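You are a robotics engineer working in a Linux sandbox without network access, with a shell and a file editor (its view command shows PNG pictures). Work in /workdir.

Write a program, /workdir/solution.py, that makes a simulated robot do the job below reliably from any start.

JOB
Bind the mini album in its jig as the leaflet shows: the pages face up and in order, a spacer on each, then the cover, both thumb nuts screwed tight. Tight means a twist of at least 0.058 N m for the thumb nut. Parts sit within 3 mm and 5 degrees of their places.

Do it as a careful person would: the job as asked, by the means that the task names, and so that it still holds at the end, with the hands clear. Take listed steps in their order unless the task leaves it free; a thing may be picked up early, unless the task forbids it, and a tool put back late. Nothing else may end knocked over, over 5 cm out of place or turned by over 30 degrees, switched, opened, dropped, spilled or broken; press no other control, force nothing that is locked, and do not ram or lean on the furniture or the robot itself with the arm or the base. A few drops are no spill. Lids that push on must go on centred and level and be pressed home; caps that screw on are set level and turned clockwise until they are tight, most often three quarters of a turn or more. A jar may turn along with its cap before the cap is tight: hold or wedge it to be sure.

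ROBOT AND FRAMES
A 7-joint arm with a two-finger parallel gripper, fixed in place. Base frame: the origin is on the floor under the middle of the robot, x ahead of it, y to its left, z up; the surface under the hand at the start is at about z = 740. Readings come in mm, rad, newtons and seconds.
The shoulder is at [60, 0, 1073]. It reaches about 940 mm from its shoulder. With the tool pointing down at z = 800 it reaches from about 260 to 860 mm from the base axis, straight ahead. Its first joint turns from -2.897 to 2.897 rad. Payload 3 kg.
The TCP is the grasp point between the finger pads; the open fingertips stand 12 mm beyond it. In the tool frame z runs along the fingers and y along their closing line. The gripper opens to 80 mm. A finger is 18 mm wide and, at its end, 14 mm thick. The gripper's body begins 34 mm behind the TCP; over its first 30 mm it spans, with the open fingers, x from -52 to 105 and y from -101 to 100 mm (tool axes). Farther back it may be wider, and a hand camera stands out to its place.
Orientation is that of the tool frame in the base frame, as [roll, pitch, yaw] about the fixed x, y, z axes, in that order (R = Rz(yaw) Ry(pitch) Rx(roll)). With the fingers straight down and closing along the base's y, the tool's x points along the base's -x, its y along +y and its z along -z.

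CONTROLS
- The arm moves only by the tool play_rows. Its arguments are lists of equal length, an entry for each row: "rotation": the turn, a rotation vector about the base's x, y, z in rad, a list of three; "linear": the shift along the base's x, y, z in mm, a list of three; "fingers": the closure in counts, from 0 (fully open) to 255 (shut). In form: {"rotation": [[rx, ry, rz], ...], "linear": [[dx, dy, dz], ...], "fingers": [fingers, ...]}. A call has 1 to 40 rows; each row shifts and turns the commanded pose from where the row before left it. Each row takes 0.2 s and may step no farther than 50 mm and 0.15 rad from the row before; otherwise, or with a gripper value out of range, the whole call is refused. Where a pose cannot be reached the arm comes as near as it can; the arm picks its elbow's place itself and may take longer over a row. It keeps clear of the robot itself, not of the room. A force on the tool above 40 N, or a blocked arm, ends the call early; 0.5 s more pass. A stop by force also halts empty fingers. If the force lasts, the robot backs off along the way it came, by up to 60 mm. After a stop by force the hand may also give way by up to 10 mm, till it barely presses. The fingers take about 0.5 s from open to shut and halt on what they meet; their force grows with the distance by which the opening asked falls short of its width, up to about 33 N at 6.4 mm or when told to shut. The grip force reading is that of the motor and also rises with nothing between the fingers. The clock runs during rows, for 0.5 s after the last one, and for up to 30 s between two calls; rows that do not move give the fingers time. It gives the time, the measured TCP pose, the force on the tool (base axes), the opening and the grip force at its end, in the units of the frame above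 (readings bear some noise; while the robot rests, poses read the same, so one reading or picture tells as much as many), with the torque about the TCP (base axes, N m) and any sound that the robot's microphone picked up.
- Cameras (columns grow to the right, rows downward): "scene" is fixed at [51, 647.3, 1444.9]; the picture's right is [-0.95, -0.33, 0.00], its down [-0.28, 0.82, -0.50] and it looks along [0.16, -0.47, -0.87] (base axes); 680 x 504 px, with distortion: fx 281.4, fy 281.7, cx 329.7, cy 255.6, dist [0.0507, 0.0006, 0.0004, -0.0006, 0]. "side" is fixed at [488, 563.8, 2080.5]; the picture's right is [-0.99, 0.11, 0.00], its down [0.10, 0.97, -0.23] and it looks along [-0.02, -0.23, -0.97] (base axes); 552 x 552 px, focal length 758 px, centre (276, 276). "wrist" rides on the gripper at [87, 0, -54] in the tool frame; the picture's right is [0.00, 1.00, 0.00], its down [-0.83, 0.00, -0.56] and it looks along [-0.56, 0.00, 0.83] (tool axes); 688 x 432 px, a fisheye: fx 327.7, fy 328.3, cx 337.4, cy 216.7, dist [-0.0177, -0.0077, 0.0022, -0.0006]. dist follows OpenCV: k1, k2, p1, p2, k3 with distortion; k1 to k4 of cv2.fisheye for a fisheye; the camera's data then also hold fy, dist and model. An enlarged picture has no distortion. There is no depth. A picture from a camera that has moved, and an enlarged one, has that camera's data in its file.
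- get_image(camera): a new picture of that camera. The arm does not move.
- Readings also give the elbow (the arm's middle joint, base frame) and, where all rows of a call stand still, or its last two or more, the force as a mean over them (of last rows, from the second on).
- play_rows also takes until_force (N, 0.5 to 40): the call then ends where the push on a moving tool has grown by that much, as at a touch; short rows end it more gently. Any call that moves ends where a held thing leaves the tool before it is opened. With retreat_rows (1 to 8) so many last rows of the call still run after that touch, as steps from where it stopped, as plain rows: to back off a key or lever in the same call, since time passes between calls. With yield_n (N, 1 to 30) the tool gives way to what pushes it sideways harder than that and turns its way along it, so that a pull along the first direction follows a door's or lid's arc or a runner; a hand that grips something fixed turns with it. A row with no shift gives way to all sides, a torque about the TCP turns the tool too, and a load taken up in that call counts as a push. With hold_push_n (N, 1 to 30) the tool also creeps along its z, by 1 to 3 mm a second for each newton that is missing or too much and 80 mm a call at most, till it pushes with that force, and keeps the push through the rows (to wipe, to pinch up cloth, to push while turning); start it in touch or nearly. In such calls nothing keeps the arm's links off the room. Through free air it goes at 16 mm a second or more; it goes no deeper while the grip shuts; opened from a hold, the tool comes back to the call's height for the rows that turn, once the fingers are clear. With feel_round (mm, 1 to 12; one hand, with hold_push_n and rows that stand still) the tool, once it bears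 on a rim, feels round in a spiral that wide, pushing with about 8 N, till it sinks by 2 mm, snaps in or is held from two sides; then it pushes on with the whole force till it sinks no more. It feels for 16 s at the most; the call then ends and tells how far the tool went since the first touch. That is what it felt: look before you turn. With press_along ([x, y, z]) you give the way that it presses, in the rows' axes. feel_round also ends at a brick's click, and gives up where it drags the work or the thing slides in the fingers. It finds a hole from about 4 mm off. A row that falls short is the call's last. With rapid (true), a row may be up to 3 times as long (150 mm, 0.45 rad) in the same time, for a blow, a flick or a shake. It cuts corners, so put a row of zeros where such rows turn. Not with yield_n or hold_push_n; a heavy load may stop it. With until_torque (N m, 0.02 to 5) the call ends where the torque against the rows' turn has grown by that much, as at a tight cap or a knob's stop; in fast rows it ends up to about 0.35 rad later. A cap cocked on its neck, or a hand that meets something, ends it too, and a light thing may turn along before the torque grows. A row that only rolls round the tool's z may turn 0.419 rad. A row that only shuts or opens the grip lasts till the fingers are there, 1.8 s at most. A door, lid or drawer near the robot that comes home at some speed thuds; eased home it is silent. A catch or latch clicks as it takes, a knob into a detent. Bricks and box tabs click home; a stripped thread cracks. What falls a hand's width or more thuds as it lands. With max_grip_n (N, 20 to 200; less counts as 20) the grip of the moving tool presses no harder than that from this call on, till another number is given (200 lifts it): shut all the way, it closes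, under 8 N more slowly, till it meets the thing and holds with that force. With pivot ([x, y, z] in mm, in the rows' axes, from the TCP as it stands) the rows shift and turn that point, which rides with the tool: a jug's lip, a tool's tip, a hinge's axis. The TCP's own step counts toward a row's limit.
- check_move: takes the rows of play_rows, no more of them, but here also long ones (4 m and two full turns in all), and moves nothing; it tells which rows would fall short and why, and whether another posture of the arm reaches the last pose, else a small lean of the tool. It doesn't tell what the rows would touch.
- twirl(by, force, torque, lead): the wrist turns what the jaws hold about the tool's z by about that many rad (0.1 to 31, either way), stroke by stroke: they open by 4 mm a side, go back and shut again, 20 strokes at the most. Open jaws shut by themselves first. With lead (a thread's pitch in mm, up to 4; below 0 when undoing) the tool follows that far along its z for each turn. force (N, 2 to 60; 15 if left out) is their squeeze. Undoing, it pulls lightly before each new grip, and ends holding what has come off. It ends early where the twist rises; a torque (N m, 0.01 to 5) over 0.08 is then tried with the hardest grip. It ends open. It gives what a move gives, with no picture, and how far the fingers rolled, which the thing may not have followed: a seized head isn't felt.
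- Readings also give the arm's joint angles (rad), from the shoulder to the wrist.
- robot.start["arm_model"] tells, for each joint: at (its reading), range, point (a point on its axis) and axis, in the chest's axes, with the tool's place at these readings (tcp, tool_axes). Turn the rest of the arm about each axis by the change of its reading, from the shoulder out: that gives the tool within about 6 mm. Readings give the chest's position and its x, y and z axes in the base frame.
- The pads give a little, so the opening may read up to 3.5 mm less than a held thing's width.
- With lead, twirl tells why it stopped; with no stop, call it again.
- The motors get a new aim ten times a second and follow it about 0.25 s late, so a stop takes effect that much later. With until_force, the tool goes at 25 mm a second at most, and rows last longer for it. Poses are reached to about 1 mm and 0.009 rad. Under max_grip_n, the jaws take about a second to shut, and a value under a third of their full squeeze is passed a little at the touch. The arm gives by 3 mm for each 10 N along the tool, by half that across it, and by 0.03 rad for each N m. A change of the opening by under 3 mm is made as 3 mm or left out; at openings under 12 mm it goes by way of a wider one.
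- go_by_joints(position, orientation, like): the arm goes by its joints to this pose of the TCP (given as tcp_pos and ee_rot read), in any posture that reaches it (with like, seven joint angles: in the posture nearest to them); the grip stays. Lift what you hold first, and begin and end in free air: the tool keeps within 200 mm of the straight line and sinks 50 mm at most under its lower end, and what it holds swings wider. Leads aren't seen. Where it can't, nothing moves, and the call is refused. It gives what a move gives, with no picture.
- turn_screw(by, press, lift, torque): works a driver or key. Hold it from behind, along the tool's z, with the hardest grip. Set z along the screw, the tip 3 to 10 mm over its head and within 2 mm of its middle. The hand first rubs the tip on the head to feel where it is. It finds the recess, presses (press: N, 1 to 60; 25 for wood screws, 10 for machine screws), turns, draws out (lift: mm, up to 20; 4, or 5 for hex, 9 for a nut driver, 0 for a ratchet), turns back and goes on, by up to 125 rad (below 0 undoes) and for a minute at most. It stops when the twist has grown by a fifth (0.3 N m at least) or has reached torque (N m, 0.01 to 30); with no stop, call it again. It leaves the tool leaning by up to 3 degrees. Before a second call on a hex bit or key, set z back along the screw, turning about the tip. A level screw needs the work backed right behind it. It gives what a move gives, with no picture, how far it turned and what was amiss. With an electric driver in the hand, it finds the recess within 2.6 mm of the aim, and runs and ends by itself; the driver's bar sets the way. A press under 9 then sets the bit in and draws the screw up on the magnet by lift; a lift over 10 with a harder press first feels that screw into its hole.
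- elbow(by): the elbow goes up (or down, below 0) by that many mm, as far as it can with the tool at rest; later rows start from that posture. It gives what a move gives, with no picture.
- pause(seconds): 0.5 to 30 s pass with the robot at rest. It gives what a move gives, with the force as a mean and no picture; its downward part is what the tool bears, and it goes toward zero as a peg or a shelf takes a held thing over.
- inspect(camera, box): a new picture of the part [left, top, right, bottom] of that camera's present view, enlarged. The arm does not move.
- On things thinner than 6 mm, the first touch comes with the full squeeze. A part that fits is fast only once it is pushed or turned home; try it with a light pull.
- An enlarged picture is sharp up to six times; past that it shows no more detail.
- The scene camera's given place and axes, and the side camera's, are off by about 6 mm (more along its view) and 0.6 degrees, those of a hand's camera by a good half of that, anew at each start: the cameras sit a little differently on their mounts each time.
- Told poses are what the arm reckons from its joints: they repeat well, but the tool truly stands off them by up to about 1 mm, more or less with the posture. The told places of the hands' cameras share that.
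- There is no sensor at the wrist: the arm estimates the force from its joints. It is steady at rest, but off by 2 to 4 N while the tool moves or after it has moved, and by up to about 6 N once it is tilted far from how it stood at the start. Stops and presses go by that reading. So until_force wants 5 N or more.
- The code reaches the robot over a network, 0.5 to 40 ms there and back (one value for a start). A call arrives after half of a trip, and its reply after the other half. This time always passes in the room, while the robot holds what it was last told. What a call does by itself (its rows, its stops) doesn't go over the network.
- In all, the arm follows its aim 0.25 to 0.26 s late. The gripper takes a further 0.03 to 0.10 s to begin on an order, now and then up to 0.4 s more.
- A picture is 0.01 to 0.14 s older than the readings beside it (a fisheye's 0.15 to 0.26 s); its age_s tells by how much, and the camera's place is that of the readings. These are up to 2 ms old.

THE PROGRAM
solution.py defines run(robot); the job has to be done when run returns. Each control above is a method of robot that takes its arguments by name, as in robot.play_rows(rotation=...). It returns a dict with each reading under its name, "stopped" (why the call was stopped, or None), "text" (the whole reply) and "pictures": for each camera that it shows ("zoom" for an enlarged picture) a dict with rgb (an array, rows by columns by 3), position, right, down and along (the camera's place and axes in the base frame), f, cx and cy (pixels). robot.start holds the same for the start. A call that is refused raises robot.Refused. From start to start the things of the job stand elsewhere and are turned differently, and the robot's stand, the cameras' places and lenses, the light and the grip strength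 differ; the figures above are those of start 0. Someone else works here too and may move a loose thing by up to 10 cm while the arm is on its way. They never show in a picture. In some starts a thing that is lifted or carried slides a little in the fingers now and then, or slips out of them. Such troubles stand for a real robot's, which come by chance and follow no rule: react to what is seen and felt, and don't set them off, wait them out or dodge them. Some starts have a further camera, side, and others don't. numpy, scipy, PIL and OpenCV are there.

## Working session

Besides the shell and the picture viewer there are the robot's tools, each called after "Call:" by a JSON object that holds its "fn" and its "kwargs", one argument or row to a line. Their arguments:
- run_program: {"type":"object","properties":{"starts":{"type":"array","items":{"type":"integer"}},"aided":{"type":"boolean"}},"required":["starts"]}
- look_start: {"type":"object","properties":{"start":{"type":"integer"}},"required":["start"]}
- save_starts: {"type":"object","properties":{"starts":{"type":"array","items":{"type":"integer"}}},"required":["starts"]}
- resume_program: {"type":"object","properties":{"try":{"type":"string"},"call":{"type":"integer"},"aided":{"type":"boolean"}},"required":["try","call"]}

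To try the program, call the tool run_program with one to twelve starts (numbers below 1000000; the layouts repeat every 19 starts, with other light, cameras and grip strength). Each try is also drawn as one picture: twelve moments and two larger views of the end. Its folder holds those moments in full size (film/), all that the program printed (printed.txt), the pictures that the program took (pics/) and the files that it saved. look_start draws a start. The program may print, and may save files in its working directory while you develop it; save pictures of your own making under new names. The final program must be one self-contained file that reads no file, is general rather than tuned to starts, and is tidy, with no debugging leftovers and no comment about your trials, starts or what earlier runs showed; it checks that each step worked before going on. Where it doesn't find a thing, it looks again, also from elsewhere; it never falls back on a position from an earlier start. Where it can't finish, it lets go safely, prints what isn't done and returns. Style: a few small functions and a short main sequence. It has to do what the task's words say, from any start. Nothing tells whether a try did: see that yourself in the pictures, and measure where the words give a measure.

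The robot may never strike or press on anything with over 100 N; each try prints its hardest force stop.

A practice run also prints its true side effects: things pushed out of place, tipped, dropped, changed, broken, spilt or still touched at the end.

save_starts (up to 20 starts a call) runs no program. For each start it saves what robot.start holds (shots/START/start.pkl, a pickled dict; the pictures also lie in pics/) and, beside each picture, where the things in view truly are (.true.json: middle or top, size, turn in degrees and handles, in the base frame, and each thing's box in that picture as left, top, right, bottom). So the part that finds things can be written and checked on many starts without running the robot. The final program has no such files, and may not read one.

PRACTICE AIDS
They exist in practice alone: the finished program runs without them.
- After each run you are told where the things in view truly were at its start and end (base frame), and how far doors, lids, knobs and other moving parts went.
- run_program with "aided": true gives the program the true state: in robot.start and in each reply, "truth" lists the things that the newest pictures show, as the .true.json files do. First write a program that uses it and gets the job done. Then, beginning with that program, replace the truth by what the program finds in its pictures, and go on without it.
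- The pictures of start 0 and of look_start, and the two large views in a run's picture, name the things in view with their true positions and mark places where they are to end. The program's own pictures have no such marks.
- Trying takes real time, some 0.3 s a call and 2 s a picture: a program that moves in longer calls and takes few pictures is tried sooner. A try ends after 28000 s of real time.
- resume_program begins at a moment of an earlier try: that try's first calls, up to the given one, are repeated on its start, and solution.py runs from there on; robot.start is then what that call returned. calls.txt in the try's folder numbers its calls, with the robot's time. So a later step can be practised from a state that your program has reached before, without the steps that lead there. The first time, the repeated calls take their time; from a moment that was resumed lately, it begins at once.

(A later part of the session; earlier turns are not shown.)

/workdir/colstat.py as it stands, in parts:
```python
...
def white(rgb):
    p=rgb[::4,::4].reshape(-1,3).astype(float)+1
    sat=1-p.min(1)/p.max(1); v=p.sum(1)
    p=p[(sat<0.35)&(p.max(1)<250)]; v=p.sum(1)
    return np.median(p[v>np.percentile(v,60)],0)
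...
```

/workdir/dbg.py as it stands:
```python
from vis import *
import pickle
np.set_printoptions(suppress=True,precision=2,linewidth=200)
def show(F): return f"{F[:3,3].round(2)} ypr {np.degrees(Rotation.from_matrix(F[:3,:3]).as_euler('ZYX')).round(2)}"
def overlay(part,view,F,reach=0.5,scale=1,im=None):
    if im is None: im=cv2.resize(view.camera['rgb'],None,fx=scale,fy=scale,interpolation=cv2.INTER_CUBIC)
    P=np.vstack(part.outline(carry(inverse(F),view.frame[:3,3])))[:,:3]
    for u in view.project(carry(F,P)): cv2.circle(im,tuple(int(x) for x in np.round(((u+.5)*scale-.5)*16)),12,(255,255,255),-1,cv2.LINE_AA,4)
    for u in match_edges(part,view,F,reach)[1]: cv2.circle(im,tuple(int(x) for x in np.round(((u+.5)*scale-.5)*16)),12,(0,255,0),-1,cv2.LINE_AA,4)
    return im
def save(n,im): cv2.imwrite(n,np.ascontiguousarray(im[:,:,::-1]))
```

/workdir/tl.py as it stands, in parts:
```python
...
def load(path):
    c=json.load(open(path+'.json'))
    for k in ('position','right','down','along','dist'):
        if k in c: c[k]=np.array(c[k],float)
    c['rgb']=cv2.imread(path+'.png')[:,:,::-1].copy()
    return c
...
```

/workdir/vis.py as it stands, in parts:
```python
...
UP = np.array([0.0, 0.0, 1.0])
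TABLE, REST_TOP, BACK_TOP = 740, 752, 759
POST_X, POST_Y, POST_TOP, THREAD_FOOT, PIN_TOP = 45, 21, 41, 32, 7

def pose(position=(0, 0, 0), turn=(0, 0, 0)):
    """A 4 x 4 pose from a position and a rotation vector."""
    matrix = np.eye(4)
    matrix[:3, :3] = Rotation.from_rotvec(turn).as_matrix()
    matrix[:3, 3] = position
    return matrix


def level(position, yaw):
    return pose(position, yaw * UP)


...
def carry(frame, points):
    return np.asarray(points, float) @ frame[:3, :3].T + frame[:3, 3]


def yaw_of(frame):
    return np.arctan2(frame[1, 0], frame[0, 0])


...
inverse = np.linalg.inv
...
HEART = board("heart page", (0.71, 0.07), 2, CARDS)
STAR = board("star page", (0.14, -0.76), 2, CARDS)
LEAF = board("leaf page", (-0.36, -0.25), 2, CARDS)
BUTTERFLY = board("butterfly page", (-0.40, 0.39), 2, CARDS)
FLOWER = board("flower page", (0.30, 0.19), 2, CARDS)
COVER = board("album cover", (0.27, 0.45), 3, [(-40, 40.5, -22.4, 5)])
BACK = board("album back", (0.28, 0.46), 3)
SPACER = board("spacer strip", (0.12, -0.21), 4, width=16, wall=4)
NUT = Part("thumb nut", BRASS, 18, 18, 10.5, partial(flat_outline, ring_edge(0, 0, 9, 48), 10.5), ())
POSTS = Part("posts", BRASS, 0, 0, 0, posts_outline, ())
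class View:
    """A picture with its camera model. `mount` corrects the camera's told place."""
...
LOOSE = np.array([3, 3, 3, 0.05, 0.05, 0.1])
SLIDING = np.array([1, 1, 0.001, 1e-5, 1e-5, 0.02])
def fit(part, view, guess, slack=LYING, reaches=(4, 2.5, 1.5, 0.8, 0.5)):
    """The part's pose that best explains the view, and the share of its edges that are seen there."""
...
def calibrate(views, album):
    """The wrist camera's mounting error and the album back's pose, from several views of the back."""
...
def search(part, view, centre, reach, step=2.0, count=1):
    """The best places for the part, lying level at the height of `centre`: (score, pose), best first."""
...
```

View /workdir/v/a.png

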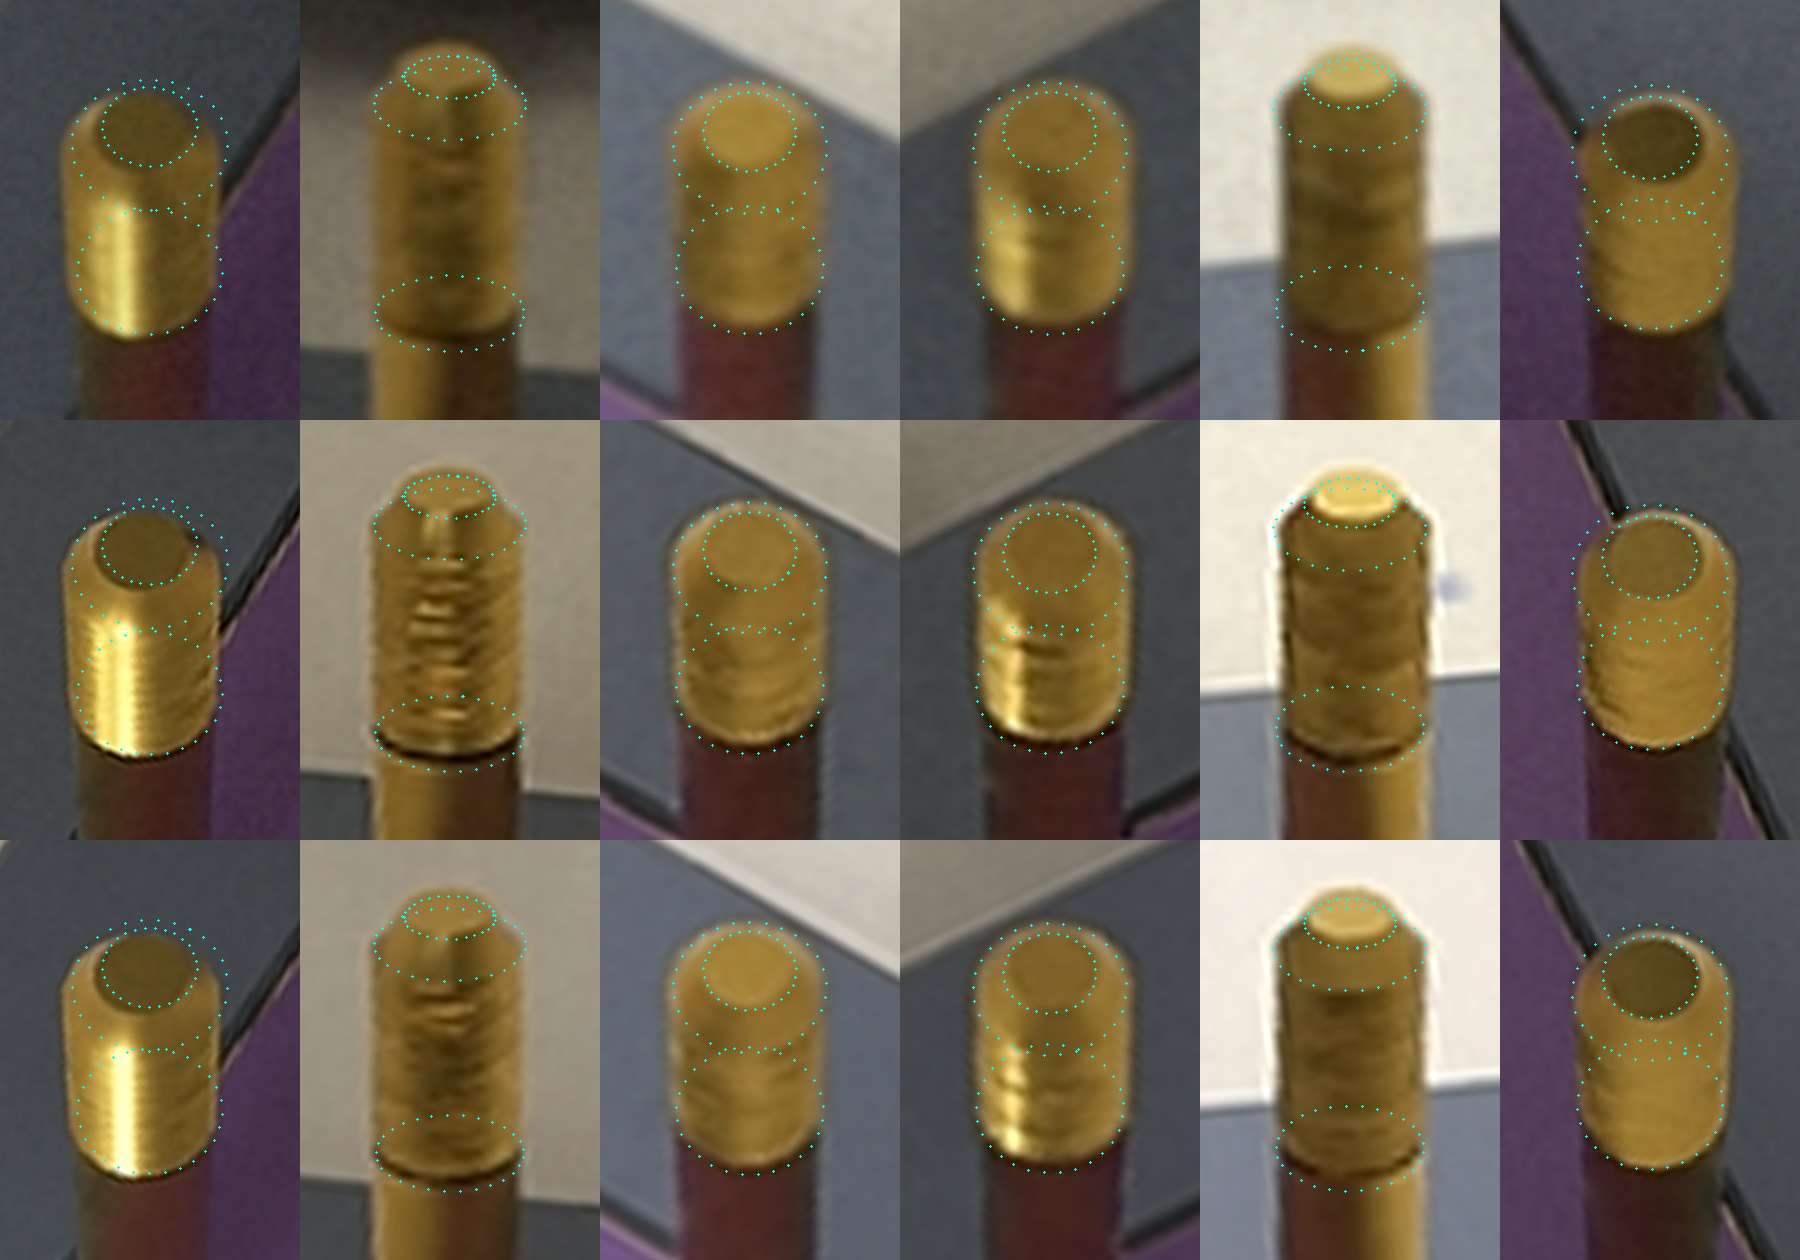

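```bash
cd /workdir && python - <<'E'
import pickle,numpy as np
for s in range(19):
    st=pickle.load(open(f'shots/{s}/start.pkl','rb')); c=st['pictures']['wrist']
    print(s,c['rgb'].shape,round(c['f'],1),round(c['cx'],1),round(c['cy'],1),c.get('model'),list(st['pictures']))
print(st.keys())
print([(j['at'],j['range']) for j in st['arm_model']['joints']] if 'joints' in st['arm_model'] else st['arm_model'])
E
cat runs/003_start0/calls.txt | head -5; grep -n "left the tool" -r runs/003_start0/*.txt | head -3
```

```text
0 (432, 688, 3) 327.7 337.4 216.7 fisheye ['scene', 'wrist', 'side']
1 (432, 688, 3) 327.7 337.4 216.7 fisheye ['scene', 'wrist', 'side']
2 (432, 688, 3) 327.7 337.4 216.7 fisheye ['scene', 'wrist', 'side']
3 (432, 688, 3) 327.7 337.4 216.7 fisheye ['scene', 'wrist', 'side']
4 (432, 688, 3) 327.7 337.4 216.7 fisheye ['scene', 'wrist', 'side']
5 (432, 688, 3) 327.7 337.4 216.7 fisheye ['scene', 'wrist', 'side']
6 (432, 688, 3) 327.7 337.4 216.7 fisheye ['scene', 'wrist', 'side']
7 (432, 688, 3) 327.7 337.4 216.7 fisheye ['scene', 'wrist', 'side']
8 (432, 688, 3) 327.7 337.4 216.7 fisheye ['scene', 'wrist', 'side']
9 (432, 688, 3) 327.7 337.4 216.7 fisheye ['scene', 'wrist', 'side']
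10 (432, 688, 3) 327.7 337.4 216.7 fisheye ['scene', 'wrist', 'side']
11 (432, 688, 3) 327.7 337.4 216.7 fisheye ['scene', 'wrist', 'side']
12 (432, 688, 3) 327.7 337.4 216.7 fisheye ['scene', 'wrist', 'side']
13 (432, 688, 3) 327.7 337.4 216.7 fisheye ['scene', 'wrist', 'side']
14 (432, 688, 3) 327.7 337.4 216.7 fisheye ['scene', 'wrist', 'side']
15 (432, 688, 3) 327.7 337.4 216.7 fisheye ['scene', 'wrist', 'side']
16 (432, 688, 3) 327.7 337.4 216.7 fisheye ['scene', 'wrist', 'side']
17 (432, 688, 3) 327.7 337.4 216.7 fisheye ['scene', 'wrist', 'side']
18 (432, 688, 3) 327.7 337.4 216.7 fisheye ['scene', 'wrist', 'side']
dict_keys(['stopped', 'text', 'clock', 'tcp_pos', 'ee_rot', 'force', 'moment', 'width', 'grasp_force', 'joint angles', 'elbow', 'chest position', 'chest axes', 'pictures', 'arm_model'])
{'at': [-0.02269, -0.34697, -0.32149, 2.49041, -0.1295, 0.98594, -0.25447], 'range': [[-2.86234, 2.86234], [-1.72788, 1.72788], [-2.86234, 2.86234], [0.10472, 3.03687], [-2.86234, 2.86234], [-0.57596, 3.12414], [-3.64774, 2.07694]], 'point': [[60.0, 0.0, 0.0], [60.0, 0.0, 0.0], [-47.4, 2.4, 297.2], [25.6, -25.3, 323.8], [376.4, -127.6, 179.9], [376.4, -127.6, 179.9], [461.6, -149.7, 72.9]], 'axis': [[0.0, 0.0, 1.0], [0.0227, 0.9997, 0.0], [-0.34, 0.0077, 0.9404], [0.3186, 0.9418, 0.1074], [0.8067, -0.2099, -0.5524], [0.2516, 0.9678, -0.0003], [-0.0004, -0.0002, -1.0]], 'slides': [False, False, False, False, False, False, False], 'tcp': [461.5, -149.7, -27.1], 'tool_axes': [[-1.0, 0.0, 0.0004], [0.0, 1.0, -0.0002], [-0.0004, -0.0002, -1.0]]}
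1 1.9 s play_rows
2 1.9 s get_image
3 3.3 s play_rows
4 3.3 s get_image
5 4.8 s play_rows
runs/003_start0/printed.txt:120:  err [-0.4  0.2 -0.3] [-5. -2. -0.] F [0.2, -0.8, 1.8] w 42.0 stopped in row 4: the held thing left the tool; the commanded pose is now the measured one
```

```bash
cd /workdir && sed -i 's/POST_X, POST_Y, POST_TOP, THREAD_FOOT, PIN_TOP = 45, 21, 41, 32, 7/POST_X, POST_Y, POST_TOP, THREAD_FOOT, PIN_TOP = 45, 21, 41, 32, 7/' vis.py && cat > arm.py <<'E'


CROSSING = 835
FINGERTIP = 12
ZOOM = [184, 70, 494, 420]


class Slipped(Exception):
    """The held thing is no longer in the fingers."""


class Unfinished(Exception):
    """The job cannot be taken further."""


def hand_over(frame, offset=(0, 0, 0)):
    """The tool pose with the fingers pointing at the face of `frame` and closing along its y."""
    return frame @ pose(offset, (0, np.pi, 0))


def lifted(frame, by):
    return pose(by * UP) @ frame


def wrap(angle):
    return (angle + np.pi) % (2 * np.pi) - np.pi


def wrist_twist(tool):
    """About how far the last joint stands from the middle of its range at this tool pose."""
    return wrap(yaw_of(tool) + np.pi - np.arctan2(tool[1, 3], tool[0, 3] - 60) - np.pi / 4)


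def path(start, end, step):
    """Poses along a straight line, turning the way that stays within the wrist's range."""
    shift = end[:3, 3] - start[:3, 3]
    spin = wrap(yaw_of(end) - yaw_of(start))
    spin += 2 * np.pi * np.round((wrist_twist(end) - wrist_twist(start) - spin) / (2 * np.pi))
    lean = Rotation.from_matrix((pose(turn=spin * UP) @ start)[:3, :3].T @ end[:3, :3]).as_rotvec()
    count = int(np.ceil(max(np.linalg.norm(shift) / step, (abs(spin) + np.linalg.norm(lean)) / 0.14, 1)))
    poses = []
    for part in np.arange(1, count + 1) / count:
        poses.append(pose(turn=part * spin * UP) @ start @ pose(turn=part * lean))
        poses[-1][:3, 3] = start[:3, 3] + part * shift
    return poses


class Arm:
    """Keeps track of the commanded pose, the fingers and the wrist camera's corrections."""

    def __init__(self, robot):
        self.robot, self.reading = robot, robot.start
        self.aim, self.fingers, self.mount, self.white = self.tool, 0, np.eye(4), None

    @property
    def tool(self):
        return pose(self.reading["tcp_pos"], Rotation.from_euler("xyz", self.reading["ee_rot"]).as_rotvec())

    def play(self, poses, **options):
        """One row for each pose; False if the call was stopped. What is rounded off a row goes into the next."""
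        for first in range(0, len(poses), 40):
            shifts, turns = [], []
            for target in poses[first:first + 40]:
                shifts.append(np.round(target[:3, 3] - self.aim[:3, 3], 1))
                turns.append(np.round(Rotation.from_matrix(target[:3, :3] @ self.aim[:3, :3].T).as_rotvec(), 3))
                position = self.aim[:3, 3] + shifts[-1]
                self.aim = pose(turn=turns[-1]) @ self.aim
                self.aim[:3, 3] = position
            self.reading = self.robot.play_rows(rotation=np.array(turns).tolist(), linear=np.array(shifts).tolist(),
                                                fingers=[self.fingers] * len(turns), **options)
            if self.reading["stopped"]:
                note("STOP", self.reading["stopped"], self.reading["tcp_pos"], self.reading["force"], self.reading["width"])  #D
                self.aim = self.tool
                if "left the tool" in self.reading["stopped"]:
                    raise Slipped
                return False
        return True

    def move(self, *targets, step=35, rest=3, **options):
        poses, start = [], self.aim
        for target in targets:
            poses += path(start, target, step)
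            start = target
        return self.play(poses + [start] * rest, **options)

    def travel(self, target):
        """Up, across and down, so that the fingers and what they hold pass over the posts."""
        ends = [lifted(end, max(0, CROSSING - end[2, 3])) for end in (self.aim, target)]
        return self.move(ends[0], *ends, target)

    def open(self, width=80):
        self.fingers = int(round(255 * (1 - min(width, 80) / 80)))
        self.play([self.aim] * 2)

    def shut(self):
        self.fingers = 255
        self.play([self.aim] * 2, max_grip_n=20)
        return self.reading["width"]

    def look(self, box=None):
        reply = self.robot.inspect(camera="wrist", box=box) if box else self.robot.get_image(camera="wrist")
        LOG.append(dict(cam=reply["pictures"]["zoom" if box else "wrist"], tool=self.tool, aim=self.aim.copy(), mount=self.mount, white=self.white, tag=TAG[0]))  #D
        return View(reply["pictures"]["zoom" if box else "wrist"], self.mount, self.white)
E
cat > main.py <<'E'


ORDER = [HEART, SPACER, STAR, SPACER, LEAF, SPACER, BUTTERFLY, SPACER, FLOWER, SPACER, COVER]
GRIP_DEPTH = 4
HALF_TURN = pose(turn=np.pi * UP)
QUARTER_TURN = pose(turn=np.pi / 2 * UP)


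def overview(album, back=20, lean=0.0):
    return hand_over(album @ QUARTER_TURN, (-back, 0, 290)) @ pose(turn=(0, lean, 0))


def facing_away(frame):
    return frame if frame[:3, 1] @ frame[:3, 3] > 0 else frame @ HALF_TURN


def find_album(arm):
    """The album back's pose, with y toward the posts."""
    for camera in arm.robot.start["pictures"].values():
        score, guess = search(BACK, View(camera), np.array([250, 0, BACK_TOP]), 700, 4)[0]
        note("album guess", round(score, 2), show(guess))  #D
        if score > 0.6:
            arm.travel(overview(facing_away(guess), 40, 0.5))
            view = arm.look()
            score, guess = search(BACK, view, guess[:3, 3], 100)[0]
            frame, share = fit(BACK, view, guess)
            note("album", round(score, 2), round(share, 2), show(frame))  #D
            if score > 0.7 and share > 0.7:
                arm.white = view.white
                return facing_away(level([*frame[:2, 3], BACK_TOP], yaw_of(frame)))
    raise Unfinished("the jig with the album back was not found")


def calibrate_on_album(arm, album):
    views = []
    for yaw, roll, pitch, height in ((1.57, 0, 0, 111), (3.1, 0, 0, 75), (1.57, 0, 0.5, 91), (0, 0.4, 0.4, 91),
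                                     (0, -0.4, 0.4, 91), (0, 0, 0, 56)):
        arm.move(hand_over(album @ pose(turn=yaw * UP), (0, 0, height)) @ pose(turn=(roll, pitch, 0)))
        views.append(arm.look(ZOOM))
    arm.mount, album = calibrate(views, album)
    note("mount", show(arm.mount), "album", show(album))  #D
    return album


def look_at_album(arm, album):
    arm.travel(hand_over(album, (0, 0, 56)))
    arm.open()
    return arm.look(ZOOM)


def sightings(arm, album, part):
    """Places where the part seems to lie, from one viewpoint after another."""
    for viewpoint in (overview(album, 40, 0.5), overview(album)):
        arm.travel(viewpoint)
        view = arm.look()
        centre = np.array([*carry(album, (0, -40, 0))[:2], (TABLE if part is NUT else REST_TOP) + part.thickness])
        found = [(score, *fit(part, view, guess)) for score, guess in search(part, view, centre, 440, count=3) if score > 0.4]
        note("seen", part.name, [(round(s, 2), round(q, 2), carry(inverse(album), f[:3, 3]).round().tolist()) for s, f, q in found])  #D
        yield from (frame for score, frame, share in found if share > 0.65)


def locate(arm, album, part):
    """The part's pose, seen from close above it."""
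    for frame in sightings(arm, album, part):
        if part is SPACER and frame[:3, 1] @ album[:3, 1] < 0:
            frame = frame @ HALF_TURN
        if part is NUT:
            frame = level(frame[:3, 3], yaw_of(album))
            if carry(inverse(album), frame[:3, 3])[1] > 125 or frame[2, 3] > 765:
                continue
        arm.travel(hand_over(frame, (0, 0, 65)))
        frame, share = fit(part, arm.look(ZOOM), frame)
        note("close", part.name, round(share, 2), show(frame), "twist", round(wrist_twist(arm.aim), 2), arm.reading["joint angles"][6])  #D
        if share > 0.65:
            return level([*frame[:2, 3], (TABLE if part is NUT else REST_TOP) + part.thickness], yaw_of(frame))
    raise Unfinished(f"no {part.name} was found")


def pick(arm, part, frame):
    """Takes the part by its long edges; gives its pose in the tool frame."""
    grip = hand_over(frame, (0, 0, FINGERTIP - GRIP_DEPTH))
    arm.open(part.width + (4 if part is SPACER else 12))
    arm.move(lifted(grip, 12), rest=1)
    arm.move(grip, step=3)
    note("at grip", (arm.tool - arm.aim)[:3, 3].round(1), arm.reading["force"])  #D
    width = arm.shut()
    note("width", width, arm.reading["grasp_force"])  #D
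    if abs(width - part.width) > 3:
        raise Slipped
    arm.move(lifted(grip, 12), step=4, rest=0)
    return inverse(grip) @ frame


def seat_of(part, album, bottom):
    """The part's pose on the posts with its underside `bottom` above the album back."""
    return album @ pose((0, POST_Y if part is SPACER else 0, bottom + part.thickness))


def in_hand(arm, part, held):
    frame, share = fit(part, arm.look(ZOOM), arm.tool @ held, LOOSE)
    if share < 0.5:
        raise Slipped
    arm.seen = frame, share  #D
    return inverse(arm.tool) @ frame


def hole_places(part, frame):
    return carry(frame, [(x, 0 if part is SPACER else POST_Y, 0) for x in (-POST_X, POST_X)])


def thread_on(arm, album, part, held, floor):
    """Lowers the part over the posts until the fingertips are just above `floor`."""
    arm.travel(seat_of(part, album, POST_TOP + 4) @ inverse(held))
    held = in_hand(arm, part, held)
    note("held", show(hand_over(np.eye(4), (0, 0, 8)) @ held), round(arm.seen[1], 2))  #D
    lowest = floor + 1 + GRIP_DEPTH - part.thickness
    levels = [POST_TOP + 2, THREAD_FOOT + 3, max(lowest, THREAD_FOOT - 3), lowest]
    stage = 0
    for _ in range(16):
        arm.move(seat_of(part, album, levels[stage]) @ inverse(held), step=3)
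        before, held = held, in_hand(arm, part, held)
        change = abs(hole_places(part, held) - hole_places(part, before)).max()
        note("  level", levels[stage], "off", (hole_places(part, inverse(album) @ arm.seen[0]) - [(-45, 21, levels[stage] + part.thickness), (45, 21, levels[stage] + part.thickness)]).round(2).tolist(), "chg", round(change, 2), "q", round(arm.seen[1], 2), "err", (inverse(album) @ (arm.tool - arm.aim))[:3, 3].round(1), "F", arm.reading["force"])  #D
        stage = stage + 1 if change < 0.8 else max(stage - 1, 0)
        if stage == len(levels):
            return
    raise Unfinished(f"the {part.name} does not go over the posts")


def stack(arm, album):
    height = 0
    for part in ORDER:
        TAG[0] = f"{part.name} {height}"  #D
        floor = max(PIN_TOP, height + (4 if part is SPACER else 0))
        for _ in range(4):
            try:
                held = pick(arm, part, locate(arm, album, part))
                thread_on(arm, album, part, held, floor)
                break
            except Slipped:
                arm.open(part.width + 4)
        arm.open(part.width + 6)
        view = look_at_album(arm, album)
        frame, share = fit(part, view, seat_of(part, album, height), LOOSE)
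        posts, seen = fit(POSTS, view, album, SLIDING, (2, 1, 0.5))
        note("PLACED", part.name, show(inverse(seat_of(part, album, height)) @ frame), round(share, 2), "posts", show(pose((0, -21, 0)) @ inverse(album) @ posts @ pose((0, 21, 0))), round(seen, 2))  #D
        album = posts
        height += part.thickness
    return album


def run(robot):
    arm = Arm(robot)
    try:
        album = calibrate_on_album(arm, find_album(arm))
        view = look_at_album(arm, album)
        back = fit(BACK, view, album)[0]
        posts = fit(POSTS, view, album, SLIDING, (2, 1, 0.5))[0]
        note("back", show(inverse(album) @ back), "posts", show(inverse(album) @ posts))  #D
        album = stack(arm, posts)
        note("ALBUM", album.tolist(), arm.mount.tolist(), arm.white.tolist())  #D
    except Unfinished as trouble:
        print("Not done:", trouble)
    finally:  #D
        dump()  #D
E
cat > dev.py <<'E'


import pickle
LOG, TAG = [], [""]
np.set_printoptions(suppress=True, precision=2, linewidth=200, legacy="1.25")
def show(F): return f"{F[:3,3].round(2)} ypr {np.degrees(Rotation.from_matrix(F[:3,:3]).as_euler('ZYX')).round(2)}"
NOTES = []
def note(*a): NOTES.append(f"[{len(LOG)-1}] " + " ".join(str(x) for x in a))
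def dump():
    open("notes.txt", "w").write("\n".join(NOTES) + "\n")
    for l in LOG:
        l["cam"] = dict(l["cam"]); l["cam"]["rgb"] = cv2.imencode(".png", l["cam"]["rgb"])[1]
    pickle.dump(LOG, open("log.pkl", "wb"))
E
cat > build.sh <<'E'
#!/bin/sh
cd /workdir
if [ "$1" = final ]; then cat vis.py arm.py main.py | grep -v '#D$' > solution.py; else cat vis.py dev.py arm.py ${1:-main.py} > solution.py; fi
python -m py_compile solution.py
E
chmod +x build.sh && ./build.sh && cat >> dbg.py <<'E'
def load(run):
    import glob
    L=pickle.load(open(glob.glob(f'runs/{run}*/log.pkl')[0],'rb'))
    for l in L: l['cam']['rgb']=cv2.imdecode(l['cam']['rgb'],1)
    return L
def view_of(l): return View(l['cam'],l['mount'],l['white'])
E
df -h /workdir | tail -1
```

```text
/dev/vda        252G  1.8G   80G   3% /
```

Call:
{"fn": "run_program", "kwargs": {
  "starts": [0]
}}

```text
start 0: the program ran to its end; ended at 518 s after 344 calls; force stops 2, the hardest at 40 N; side effects: none; picture: runs/008_start0/film.png
truly, at the start (base frame, mm): heart page middle [331.0, 414.0, 755.0], turned -29.0 degrees; spacer strip middle [408.0, 176.0, 754.0], turned -37.0 degrees; star page middle [570.0, 105.0, 755.0], turned -64.0 degrees; spacer strip middle [428.0, 204.0, 754.0], turned -37.0 degrees; leaf page middle [285.0, 337.0, 755.0], turned -32.0 degrees; spacer strip middle [449.0, 231.0, 754.0], turned -37.0 degrees; butterfly page middle [726.0, 193.0, 755.0], turned -58.0 degrees; spacer strip middle [469.0, 258.0, 754.0], turned -37.0 degrees; flower page middle [377.0, 491.0, 755.0], turned -33.0 degrees; spacer strip middle [489.0, 285.0, 754.0], turned -37.0 degrees; album cover middle [648.0, 149.0, 753.0], turned -60.0 degrees; thumb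 nut middle [436.0, 554.0, 746.0], turned 18.0 degrees; thumb nut middle [597.0, 430.0, 746.0], turned 108.0 degrees; spacer rest middle [449.0, 231.0, 746.0], turned -37.0 degrees; album back middle [559.0, 329.0, 778.0], turned -45.0 degrees; page rest middle [648.0, 149.0, 746.0], turned -61.0 degrees
truly, at the end (base frame, mm): heart page middle [559.0, 329.0, 762.0], turned -45.0 degrees; spacer strip middle [574.0, 344.0, 763.0], turned -45.0 degrees; star page middle [560.0, 329.0, 768.0], turned -45.0 degrees; spacer strip middle [574.0, 344.0, 774.0], turned -45.0 degrees; leaf page middle [560.0, 330.0, 773.0], turned -45.0 degrees; spacer strip middle [574.0, 344.0, 780.0], turned -45.0 degrees; butterfly page middle [560.0, 330.0, 779.0], turned -45.0 degrees; spacer strip middle [574.0, 344.0, 786.0], turned -45.0 degrees; flower page middle [560.0, 330.0, 785.0], turned -45.0 degrees; spacer strip middle [574.0, 344.0, 769.0], turned -45.0 degrees; album cover middle [559.0, 329.0, 791.0], turned -45.0 degrees; thumb nut middle [436.0, 554.0, 746.0], turned 18.0 degrees; thumb nut middle [597.0, 430.0, 746.0], turned 108.0 degrees; album back middle [560.0, 329.0, 778.0], turned -45.0 degrees; spacer rest middle [449.0, 231.0, 746.0], turned -37.0 degrees; page rest middle [648.0, 149.0, 746.0], turned -61.0 degrees
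```

```bash
cd /workdir && cut -c1-230 runs/008_start0/notes.txt
```

```text
[-1] album guess 0.94 [558. 332. 759.] ypr [136.   0.   0.]
[0] album 0.95 0.97 [557.91 333.53 757.04] ypr [134.29   0.     0.01]
[6] mount [-2.63 -0.42  2.16] ypr [-0.09 -0.31  0.28] album [559.41 328.32 758.57] ypr [-45.     0.04  -0.01]
[7] back [ 0.53 -0.19 -0.21] ypr [ 0.06 -0.06  0.  ] posts [-0.19 -0.33  0.  ] ypr [ 0.1 -0.   0. ]
[8] seen heart page [(0.72, 1.0, [-221.0, -100.0, -4.0])]
[9] close heart page 0.89 [331.35 413.44 753.45] ypr [-28.83  -0.06  -0.08] twist -2.28 1.435
[9] at grip [-0.1 -0.2  0.1] [0.4, 0.7, 2.1]
[9] width 57.1 19.4
[10] held [ 0.31 -0.18 -0.43] ypr [ 0.08 -0.15 -0.36] 0.86
[11]   level 43 off [[0.55, -0.31, -0.07], [0.55, 0.01, 0.38]] chg 0.22 q 0.87 err [ 0.4 -0.4  0.1] F [0.0, 0.7, 0.5]
[12]   level 35 off [[-0.51, -0.38, -0.13], [-0.51, -0.08, -0.02]] chg 0.52 q 0.86 err [-0.  -0.1 -0.3] F [0.3, -0.6, 1.8]
[13]   level 29 off [[-0.24, -0.45, 0.01], [-0.24, -0.11, -0.22]] chg 0.34 q 0.86 err [-0.5 -0.4 -0.1] F [-1.0, 0.7, 0.5]
[14]   level 10 off [[-0.66, -0.12, 0.52], [-0.67, 0.2, 0.16]] chg 0.44 q 0.85 err [-0.1  0.   0.2] F [0.6, -1.6, 1.4]
[15] PLACED heart page [-0.37 -0.19  0.18] ypr [ 0.17 -0.08 -0.01] 0.85 posts [-0.55 -0.47  0.  ] ypr [ 0.07 -0.    0.  ] 0.84
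[16] seen spacer strip [(0.84, 0.84, [1.0, -216.0, -4.0]), (0.81, 0.84, [-18.0, -80.0, -4.0]), (0.8, 0.84, [-4.0, -182.0, -5.0])]
[17] close spacer strip 0.76 [407.28 176.18 755.81] ypr [-36.89  -0.     0.  ] twist -1.9 1.093
[17] at grip [-0.1  0.3 -0.1] [0.0, 0.6, -0.3]
[17] width 14.9 18.9
[18] held [ 0.21 -0.4   0.15] ypr [ 0.01  0.06 -0.13] 0.82
[19]   level 43 off [[0.75, 0.11, -0.2], [0.75, 0.46, -0.28]] chg 0.48 q 0.8 err [0.6 0.1 0.2] F [-0.2, 0.3, 0.5]
[20]   level 35 off [[-0.16, -0.23, -0.22], [-0.16, 0.11, -0.12]] chg 0.26 q 0.78 err [ 0.1 -0.1 -0.3] F [-1.1, 1.0, 0.6]
[21]   level 29 off [[-0.04, 1.44, 1.19], [-0.06, 1.52, 2.9]] chg 0.93 q 0.77 err [0.2 1.2 1.8] F [-1.1, 0.7, 4.3]
[22]   level 35 off [[0.74, -0.16, -0.45], [0.73, -0.07, 0.32]] chg 0.39 q 0.78 err [ 0.3 -0.  -0.1] F [0.0, 0.1, 0.6]
[23]   level 29 off [[1.03, 0.65, 1.98], [1.03, 0.65, 2.19]] chg 0.19 q 0.81 err [0.9 0.5 2.2] F [1.1, -0.2, 6.2]
[23] STOP stopped in row 3: the held thing left the tool; the commanded pose is now the measured one [573.3, 342.5, 790.8] [-0.3, 0.3, 2.1] 0.0
[24] seen spacer strip [(0.82, 0.9, [-1.0, 25.0, -5.0]), (0.81, 0.84, [-18.0, -80.0, -4.0]), (0.8, 0.84, [-4.0, -182.0, -4.0])]
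[25] close spacer strip 0.94 [574.29 343.03 764.81] ypr [-45.25   0.01  -0.  ] twist -2.18 1.353
[25] at grip [ 0.4  0.6 13.6] [-9.5, -6.2, 30.6]
[25] width 0.0 3.2
[26] seen spacer strip [(0.82, 0.9, [2.0, 25.0, -5.0]), (0.81, 0.84, [-18.0, -80.0, -4.0]), (0.8, 0.84, [-4.0, -182.0, -5.0])]
[27] close spacer strip 0.93 [574.05 343.07 764.62] ypr [-45.29  -0.    -0.  ] twist -2.17 1.349
[27] STOP stopped in row 3: the force on the tool passed its limit at 40 N (the readings are from after the stop); the commanded pose is now the measured one [573.6, 343.5, 777.9] [0.0, 0.0, 2.8] 19.9
[27] at grip [ 0.2  1.  13.6] [-12.2, -6.7, 30.8]
[27] width 0.0 2.6
[28] seen spacer strip [(0.82, 0.9, [3.0, 25.0, -5.0]), (0.81, 0.85, [-18.0, -80.0, -4.0]), (0.8, 0.84, [-4.0, -182.0, -5.0])]
[29] close spacer strip 0.93 [574.12 342.94 764.87] ypr [-45.29  -0.01  -0.  ] twist -2.17 1.351
[29] STOP stopped in row 3: the force on the tool passed its limit at 40 N (the readings are from after the stop); the commanded pose is now the measured one [573.9, 342.5, 777.9] [-1.0, -0.3, 0.1] 19.9
[29] at grip [ 0.5  0.2 13.8] [-12.6, -7.9, 27.4]
[29] width 0.0 11.4
[30] PLACED spacer strip [ 1.47  1.38 -2.61] ypr [-0.89 -1.67  4.11] 0.93 posts [0.15 0.55 0.  ] ypr [ 0.01 -0.    0.  ] 0.86
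[31] seen star page [(0.8, 0.89, [166.0, -152.0, -5.0])]
[32] close star page 0.97 [569.33 104.34 753.68] ypr [-63.51  -0.1   -0.08] twist -2.09 1.229
[32] at grip [ 0.3  0.1 -0. ] [-0.8, 0.6, 1.1]
[32] width 57.1 17.1
[33] held [-0.23 -0.12 -0.16] ypr [-0.06 -0.23 -0.03] 0.84
[34]   level 43 off [[0.1, 0.62, -0.55], [0.1, 0.6, -0.13]] chg 0.2 q 0.82 err [-0.1  0.6 -0.2] F [0.7, 0.2, 2.0]
[35]   level 35 off [[0.02, 0.54, -0.39], [0.02, 0.54, 0.0]] chg 0.33 q 0.74 err [-0.1  0.5  0.2] F [-0.8, 0.2, 1.5]
[36]   level 29 off [[0.22, 1.11, 2.66], [0.22, 1.17, 2.8]] chg 0.55 q 0.76 err [0.1 1.  2.2] F [-1.3, 0.3, 5.7]
[37]   level 10 off [[0.08, 0.17, 4.89], [0.06, -0.06, 6.95]] chg 6.99 q 0.77 err [0.2 0.6 0.1] F [-0.5, 0.3, 0.4]
[38]   level 29 off [[-0.21, 0.13, -0.4], [-0.21, -0.1, -0.64]] chg 0.17 q 0.78 err [-0.1  0.  -0.6] F [-1.5, 0.6, 0.4]
[39]   level 10 off [[0.15, 1.99, 6.34], [0.15, 1.91, 6.2]] chg 0.23 q 0.78 err [0.1 1.7 5.9] F [-2.9, -0.1, 11.6]
[40] PLACED star page [ 0.29  0.54 -0.03] ypr [-0.44 -0.15  0.08] 0.87 posts [-0.23  0.28  0.  ] ypr [-0.11 -0.    0.  ] 0.67
[41] seen spacer strip [(0.81, 0.84, [-18.0, -81.0, -4.0]), (0.8, 0.84, [-9.0, -149.0, -5.0]), (0.79, 0.84, [-4.0, -182.0, -4.0])]
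[42] close spacer strip 0.72 [489.14 284.84 755.76] ypr [-36.91  -0.01   0.  ] twist -2.02 1.255
[42] at grip [ 0.4 -0.   0.2] [-0.7, -0.7, 2.3]
[42] width 15.1 18.1
[43] held [ 0.12  0.35 -0.37] ypr [-0.02  0.08 -0.01] 0.79
[44]   level 43 off [[-0.43, 0.14, 0.39], [-0.43, 0.0, 0.46]] chg 0.45 q 0.78 err [-0.1  0.6  0.2] F [1.0, 0.7, 1.3]
[45]   level 35 off [[0.18, 0.11, -0.11], [0.18, -0.05, 0.1]] chg 0.2 q 0.79 err [0.2 0.1 0.1] F [-0.1, 0.8, 1.3]
[46]   level 29 off [[-0.17, 0.18, 0.05], [-0.17, 0.04, 0.22]] chg 0.42 q 0.78 err [0.2 0.2 0.3] F [1.5, 2.2, 1.2]
[47]   level 13 off [[-2.93, 0.62, 0.29], [-2.93, 0.51, 0.38]] chg 2.73 q 0.75 err [-0.2  0.4  0.1] F [0.3, 1.5, 2.0]
[48]   level 29 off [[2.38, 0.1, 0.26], [2.38, -0.01, -0.56]] chg 3.04 q 0.76 err [-0.6  0.2 -0.2] F [-2.1, 2.2, 0.4]
[49]   level 35 off [[0.12, 0.13, -0.36], [0.12, 0.01, -0.46]] chg 0.1 q 0.78 err [ 0.1  0.2 -0.4] F [0.7, -0.7, 0.6]
[50]   level 29 off [[-0.22, 0.97, 2.25], [-0.22, 0.93, 2.36]] chg 0.3 q 0.78 err [-0.   0.7  2.3] F [-0.4, -1.1, 6.0]
[51]   level 13 off [[-2.25, -0.52, 0.37], [-2.25, -0.57, 0.65]] chg 2.25 q 0.74 err [-0.  -0.3 -0.1] F [0.0, 0.0, -0.2]
[52]   level 29 off [[1.87, 0.44, -0.3], [1.87, 0.44, -0.48]] chg 2.29 q 0.75 err [-0.5  0.6 -0. ] F [-1.4, 2.6, 1.2]
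[53]   level 35 off [[0.55, 0.84, 0.36], [0.55, 0.79, 0.28]] chg 0.61 q 0.79 err [0.4 0.2 0.2] F [0.0, 1.4, 1.5]
[54]   level 29 off [[0.18, -0.37, 0.33], [0.18, -0.39, 0.2]] chg 0.42 q 0.76 err [0.4 0.1 0.4] F [-0.4, 1.5, 1.6]
[55]   level 13 off [[0.53, -0.02, 0.41], [0.53, -0.01, 0.36]] chg 0.22 q 0.76 err [0.4 0.2 0.4] F [-1.0, -1.1, 0.6]
[56] PLACED spacer strip [ 0.17  1.47 -3.73] ypr [0.09 0.25 0.12] 0.89 posts [ 0.03 -0.01  0.  ] ypr [ 0. -0.  0.] 0.86
[57] seen leaf page [(0.71, 0.97, [-198.0, -188.0, -4.0])]
[58] close leaf page 0.87 [285.18 336.34 753.55] ypr [-31.86  -0.06  -0.09] twist -2.32 1.665
[58] at grip [ 0.3 -0.   0.5] [-2.6, 1.0, 1.5]
[58] width 57.1 19.3
[59] held [-0.36 -0.13 -0.25] ypr [-0.2  -0.07  0.14] 0.82
[60]   level 43 off [[-0.3, 0.47, -0.15], [-0.3, 0.5, 0.01]] chg 0.29 q 0.81 err [-0.1  0.5  0. ] F [0.5, 0.8, -0.6]
[61]   level 35 off [[0.3, 0.49, -0.45], [0.3, 0.54, -0.35]] chg 0.32 q 0.78 err [-0.1  0.4 -0.2] F [-1.0, 0.0, -0.5]
[62]   level 29 off [[0.13, 0.72, 2.5], [0.13, 0.73, 2.61]] chg 0.28 q 0.8 err [0.4 0.9 2.2] F [0.5, -0.2, 5.5]
[63]   level 15 off [[-0.19, 0.12, 4.19], [-0.26, 0.21, 7.73]] chg 7.52 q 0.79 err [-0.1  0.5  0.1] F [1.2, 0.8, 0.4]
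[64]   level 29 off [[-0.38, 0.09, -0.09], [-0.38, 0.31, 0.34]] chg 0.19 q 0.75 err [-0.1  0.1  0.1] F [-1.9, 0.7, 0.0]
[65]   level 15 off [[-0.26, 2.0, 5.25], [-0.26, 2.16, 5.57]] chg 0.18 q 0.74 err [-0.1  1.9  5.2] F [-3.5, 1.1, 11.9]
[66] PLACED leaf page [ 0.06 -0.25 -0.02] ypr [ 0.17 -0.11  0.27] 0.86 posts [-0.25 -0.45  0.  ] ypr [ 0.03 -0.    0.  ] 0.86
[67] seen spacer strip [(0.84, 0.95, [-261.0, -120.0, -3.0]), (0.81, 0.84, [-3.0, -182.0, -4.0]), (0.8, 0.83, [-8.0, -148.0, -6.0])]
[68] close spacer strip 0.47 [287.4  431.1  756.22] ypr [-120.9    0.     0. ] twist 2.3 -2.583
[69] close spacer strip 0.76 [427.85 203.15 755.76] ypr [-36.89  -0.02  -0.  ] twist -1.93 1.178
[69] at grip [-0.1  0.4  0.4] [-0.6, -0.9, 0.4]
[69] width 15.1 19.3
[70] held [ 0.17  0.24 -0.42] ypr [-0.23 -0.16 -0.22] 0.83
[71]   level 43 off [[0.25, 0.24, 0.35], [0.25, 0.26, 0.35]] chg 0.18 q 0.84 err [0.4 0.4 0.5] F [0.0, 0.0, 1.8]
[72]   level 35 off [[-0.07, 0.06, -0.06], [-0.07, 0.14, 0.13]] chg 0.26 q 0.83 err [-0.1  0.4  0.1] F [-1.2, 0.7, 0.7]
[73]   level 29 off [[0.18, 1.23, 2.59], [0.18, 1.41, 2.72]] chg 0.29 q 0.8 err [0.2 1.1 2.8] F [-0.3, -0.4, 6.3]
[74]   level 19 off [[0.39, 1.52, 11.89], [0.39, 1.43, 12.03]] chg 0.96 q 0.81 err [ 0.3  1.6 11.1] F [-5.2, -0.8, 22.8]
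[75]   level 29 off [[0.27, 1.41, 2.4], [0.27, 1.32, 2.53]] chg 0.31 q 0.82 err [0.4 1.3 2.8] F [-1.5, 0.2, 6.6]
[76]   level 19 off [[0.43, 1.54, 11.78], [0.43, 1.44, 11.9]] chg 0.92 q 0.82 err [ 0.3  1.6 11. ] F [-4.5, -2.4, 20.3]
[77]   level 29 off [[0.32, 1.45, 2.71], [0.32, 1.34, 2.84]] chg 0.18 q 0.8 err [0.3 1.6 2.6] F [0.1, 0.4, 4.4]
[78]   level 19 off [[0.41, 1.92, 12.01], [0.41, 1.81, 12.14]] chg 0.79 q 0.82 err [ 0.4  1.8 11.4] F [-5.7, -4.3, 20.5]
[79] PLACED spacer strip [-0.42  1.82 -3.5 ] ypr [-0.09 -0.14 -0.05] 0.91 posts [0.52 0.71 0.  ] ypr [-0.09 -0.    0.  ] 0.86
[80] seen butterfly page [(0.76, 0.99, [215.0, 22.0, -6.0])]
[81] close butterfly page 0.91 [726.25 192.49 753.25] ypr [-57.5   -0.08  -0.05] twist -2.07 1.251
[81] at grip [ 0.3 -0.1  0.2] [-0.2, 0.7, 1.5]
[81] width 57.1 16.9
[82] held [-0.31 -0.02 -0.6 ] ypr [-0.2  -0.15 -0.15] 0.86
[83]   level 43 off [[-0.01, -0.13, -0.09], [-0.01, -0.17, 0.43]] chg 0.21 q 0.86 err [-0.1 -0.   0.5] F [-1.3, 1.8, 0.9]
[84]   level 35 off [[-0.36, -0.01, 0.09], [-0.36, -0.05, 0.02]] chg 0.22 q 0.84 err [-0.1  0.   0.1] F [-1.1, -0.5, -0.2]
[85]   level 29 off [[-0.17, 0.19, -0.1], [-0.17, 0.2, -0.05]] chg 0.23 q 0.86 err [-0.4  0.5 -0. ] F [-0.4, 0.2, 1.6]
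[86]   level 21 off [[-0.18, 0.19, 0.4], [-0.18, 0.19, 0.45]] chg 0.4 q 0.85 err [ 0.1 -0.1  0.1] F [-1.1, 1.1, 1.0]
[87] PLACED butterfly page [-0.22  0.11 -0.39] ypr [-0.   -0.03 -0.1 ] 0.89 posts [-0.51 -0.29 -0.  ] ypr [ 0.02 -0.   -0.  ] 0.83
[88] seen spacer strip [(0.84, 0.95, [-261.0, -121.0, -3.0]), (0.8, 0.84, [-8.0, -149.0, -5.0]), (0.78, 0.85, [-13.0, -114.0, -4.0])]
[89] close spacer strip 0.49 [287.31 431.36 755.87] ypr [-120.91    0.      0.01] twist 2.3 -2.684
[90] close spacer strip 0.73 [448.26 230.31 755.72] ypr [-36.91  -0.01  -0.  ] twist -1.97 1.14
[90] at grip [0.1 0.3 0.1] [-0.7, -0.1, 1.4]
[90] width 14.9 19.7
[91] held [ 0.18  0.03 -0.49] ypr [ 0.06 -0.28 -0.  ] 0.76
[92]   level 43 off [[-0.36, -0.06, 0.61], [-0.37, 0.41, 0.9]] chg 0.23 q 0.74 err [-0.3  0.3  0.5] F [-0.8, 1.1, 1.4]
[93]   level 35 off [[-0.24, -0.19, -0.24], [-0.24, 0.31, -0.06]] chg 0.26 q 0.74 err [-0.1  0.2  0.1] F [0.0, 0.2, 1.2]
[94]   level 29 off [[-0.31, 0.41, 2.15], [-0.31, 0.87, 2.28]] chg 0.28 q 0.74 err [-0.1  0.6  2.1] F [-1.4, 0.4, 5.1]
[95]   level 25 off [[0.11, 1.04, 5.88], [0.11, 1.25, 6.01]] chg 0.52 q 0.72 err [-0.3  1.   5.5] F [-5.0, -0.5, 13.2]
[96] PLACED spacer strip [-1.28  1.64 -4.11] ypr [-0.28 -0.18 -0.09] 0.89 posts [0.42 0.29 0.  ] ypr [ 0.03 -0.    0.  ] 0.84
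[97] seen flower page [(0.74, 0.92, [-242.0, -14.0, -3.0])]
[98] close flower page 0.97 [377.73 490.77 753.46] ypr [-32.82  -0.13  -0.09] twist -2.36 1.59
[98] at grip [-0.2  0.2 -0. ] [-1.1, -0.1, 1.0]
[98] width 57.1 17.0
[99] held [ 0.1   0.04 -0.11] ypr [-0.14 -0.09  0.14] 0.85
[100]   level 43 off [[0.58, 0.46, 0.25], [0.58, 0.24, 0.8]] chg 0.13 q 0.86 err [0.6 0.3 0.6] F [-0.8, -0.3, 0.6]
[101]   level 35 off [[0.51, -0.39, -0.03], [0.51, 0.17, 0.15]] chg 0.37 q 0.84 err [0.5 0.2 0.5] F [0.2, 0.2, 1.0]
[102]   level 29 off [[-0.24, 0.48, 2.43], [-0.24, 0.81, 2.88]] chg 0.51 q 0.85 err [0.1 0.5 2.3] F [-2.4, -0.4, 5.6]
[103]   level 27 off [[-0.02, 0.49, 4.07], [-0.02, 0.84, 4.55]] chg 0.42 q 0.86 err [-0.1  0.7  3.9] F [-2.6, -0.9, 8.4]
[104] PLACED flower page [ 0.31  0.45 -0.58] ypr [-0.04 -0.16 -0.07] 0.94 posts [-0.01 -0.16 -0.  ] ypr [-0.08 -0.   -0.  ] 0.72
[105] seen spacer strip [(0.82, 0.89, [-278.0, -52.0, -3.0]), (0.81, 0.92, [-248.0, -174.0, -4.0]), (0.78, 0.84, [-13.0, -115.0, -4.0])]
[106] close spacer strip 0.45 [322.37 489.85 756.26] ypr [-120.84    0.      0.  ] twist 2.32 -2.684
[107] close spacer strip 0.45 [258.51 383.01 755.43] ypr [-120.76   -0.      0.01] twist 2.3 -2.681
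[108] close spacer strip 0.76 [468.75 257.61 755.83] ypr [-36.9    0.03  -0.  ] twist -1.99 1.185
[108] at grip [ 0.4 -0.1 -0.1] [-0.4, 0.4, 1.5]
[108] width 14.9 19.7
[109] held [-0.81 -0.22 -0.24] ypr [-0.01 -0.14 -0.04] 0.76
[110]   level 43 off [[0.23, 0.67, -0.06], [0.23, 0.68, 0.07]] chg 0.38 q 0.76 err [-0.1  0.3  0.2] F [-1.1, 1.0, 1.6]
[111]   level 35 off [[-0.13, 0.6, 0.36], [-0.13, 0.65, 0.46]] chg 0.26 q 0.76 err [-0.1  0.4  0.3] F [-0.5, 0.4, 1.4]
[112]   level 31 off [[-0.32, 0.13, 0.35], [-0.32, 0.15, 0.58]] chg 0.43 q 0.76 err [-0.3  0.6  0.5] F [-0.4, -0.7, 1.8]
[113]   level 31 off [[-0.32, 0.13, 0.36], [-0.32, 0.13, 0.58]] chg 0.02 q 0.76 err [-0.4  0.2  0.5] F [-0.3, -0.6, 1.9]
[114] PLACED spacer strip [0.23 1.41 2.03] ypr [0.19 0.32 0.77] 0.8 posts [-0.13  0.04  0.  ] ypr [ 0.1 -0.   0. ] 0.74
[115] seen album cover [(0.84, 0.98, [192.0, -65.0, -7.0])]
[116] close album cover 0.94 [647.97 147.99 753.9 ] ypr [-59.52  -0.31  -0.03] twist -2.07 1.178
[116] at grip [ 0.3  0.2 -0. ] [-0.9, 1.4, 1.1]
[116] width 57.1 17.5
[117] held [-0.3   0.08 -0.75] ypr [-0.11 -0.12  0.1 ] 0.92
[118]   level 43 off [[0.47, 0.0, 0.15], [0.47, 0.12, 0.56]] chg 0.28 q 0.92 err [0.4 0.1 0.1] F [-0.1, 1.6, 1.7]
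[119]   level 35 off [[0.34, 0.32, 0.5], [0.34, 0.43, 0.73]] chg 0.47 q 0.93 err [0.5 0.4 1.1] F [0.2, 1.7, 3.7]
[120]   level 32 off [[0.34, 0.03, 0.09], [0.34, 0.15, 0.25]] chg 0.32 q 0.93 err [0.1 0.1 0.2] F [0.3, 0.4, 1.3]
[121]   level 32 off [[0.34, 0.03, 0.2], [0.34, 0.15, 0.36]] chg 0.01 q 0.94 err [0.3 0.1 0.4] F [0.3, 0.5, 1.2]
[122] PLACED album cover [ 0.25 -0.17  0.08] ypr [ 0.11 -0.29  3.17] 0.94 posts [0.08 0.07 0.  ] ypr [-0.03 -0.    0.  ] 0.87
[122] ALBUM [[0.7078682606610797, 0.7063442005213217, 0.0006292364830195998, 559.1080753058083], [-0.7063441734297344, 0.7078685028131109, -0.0003023028101064512, 328.96975524883896], [-0.0006589465238704622, -0.000230466959107302
```

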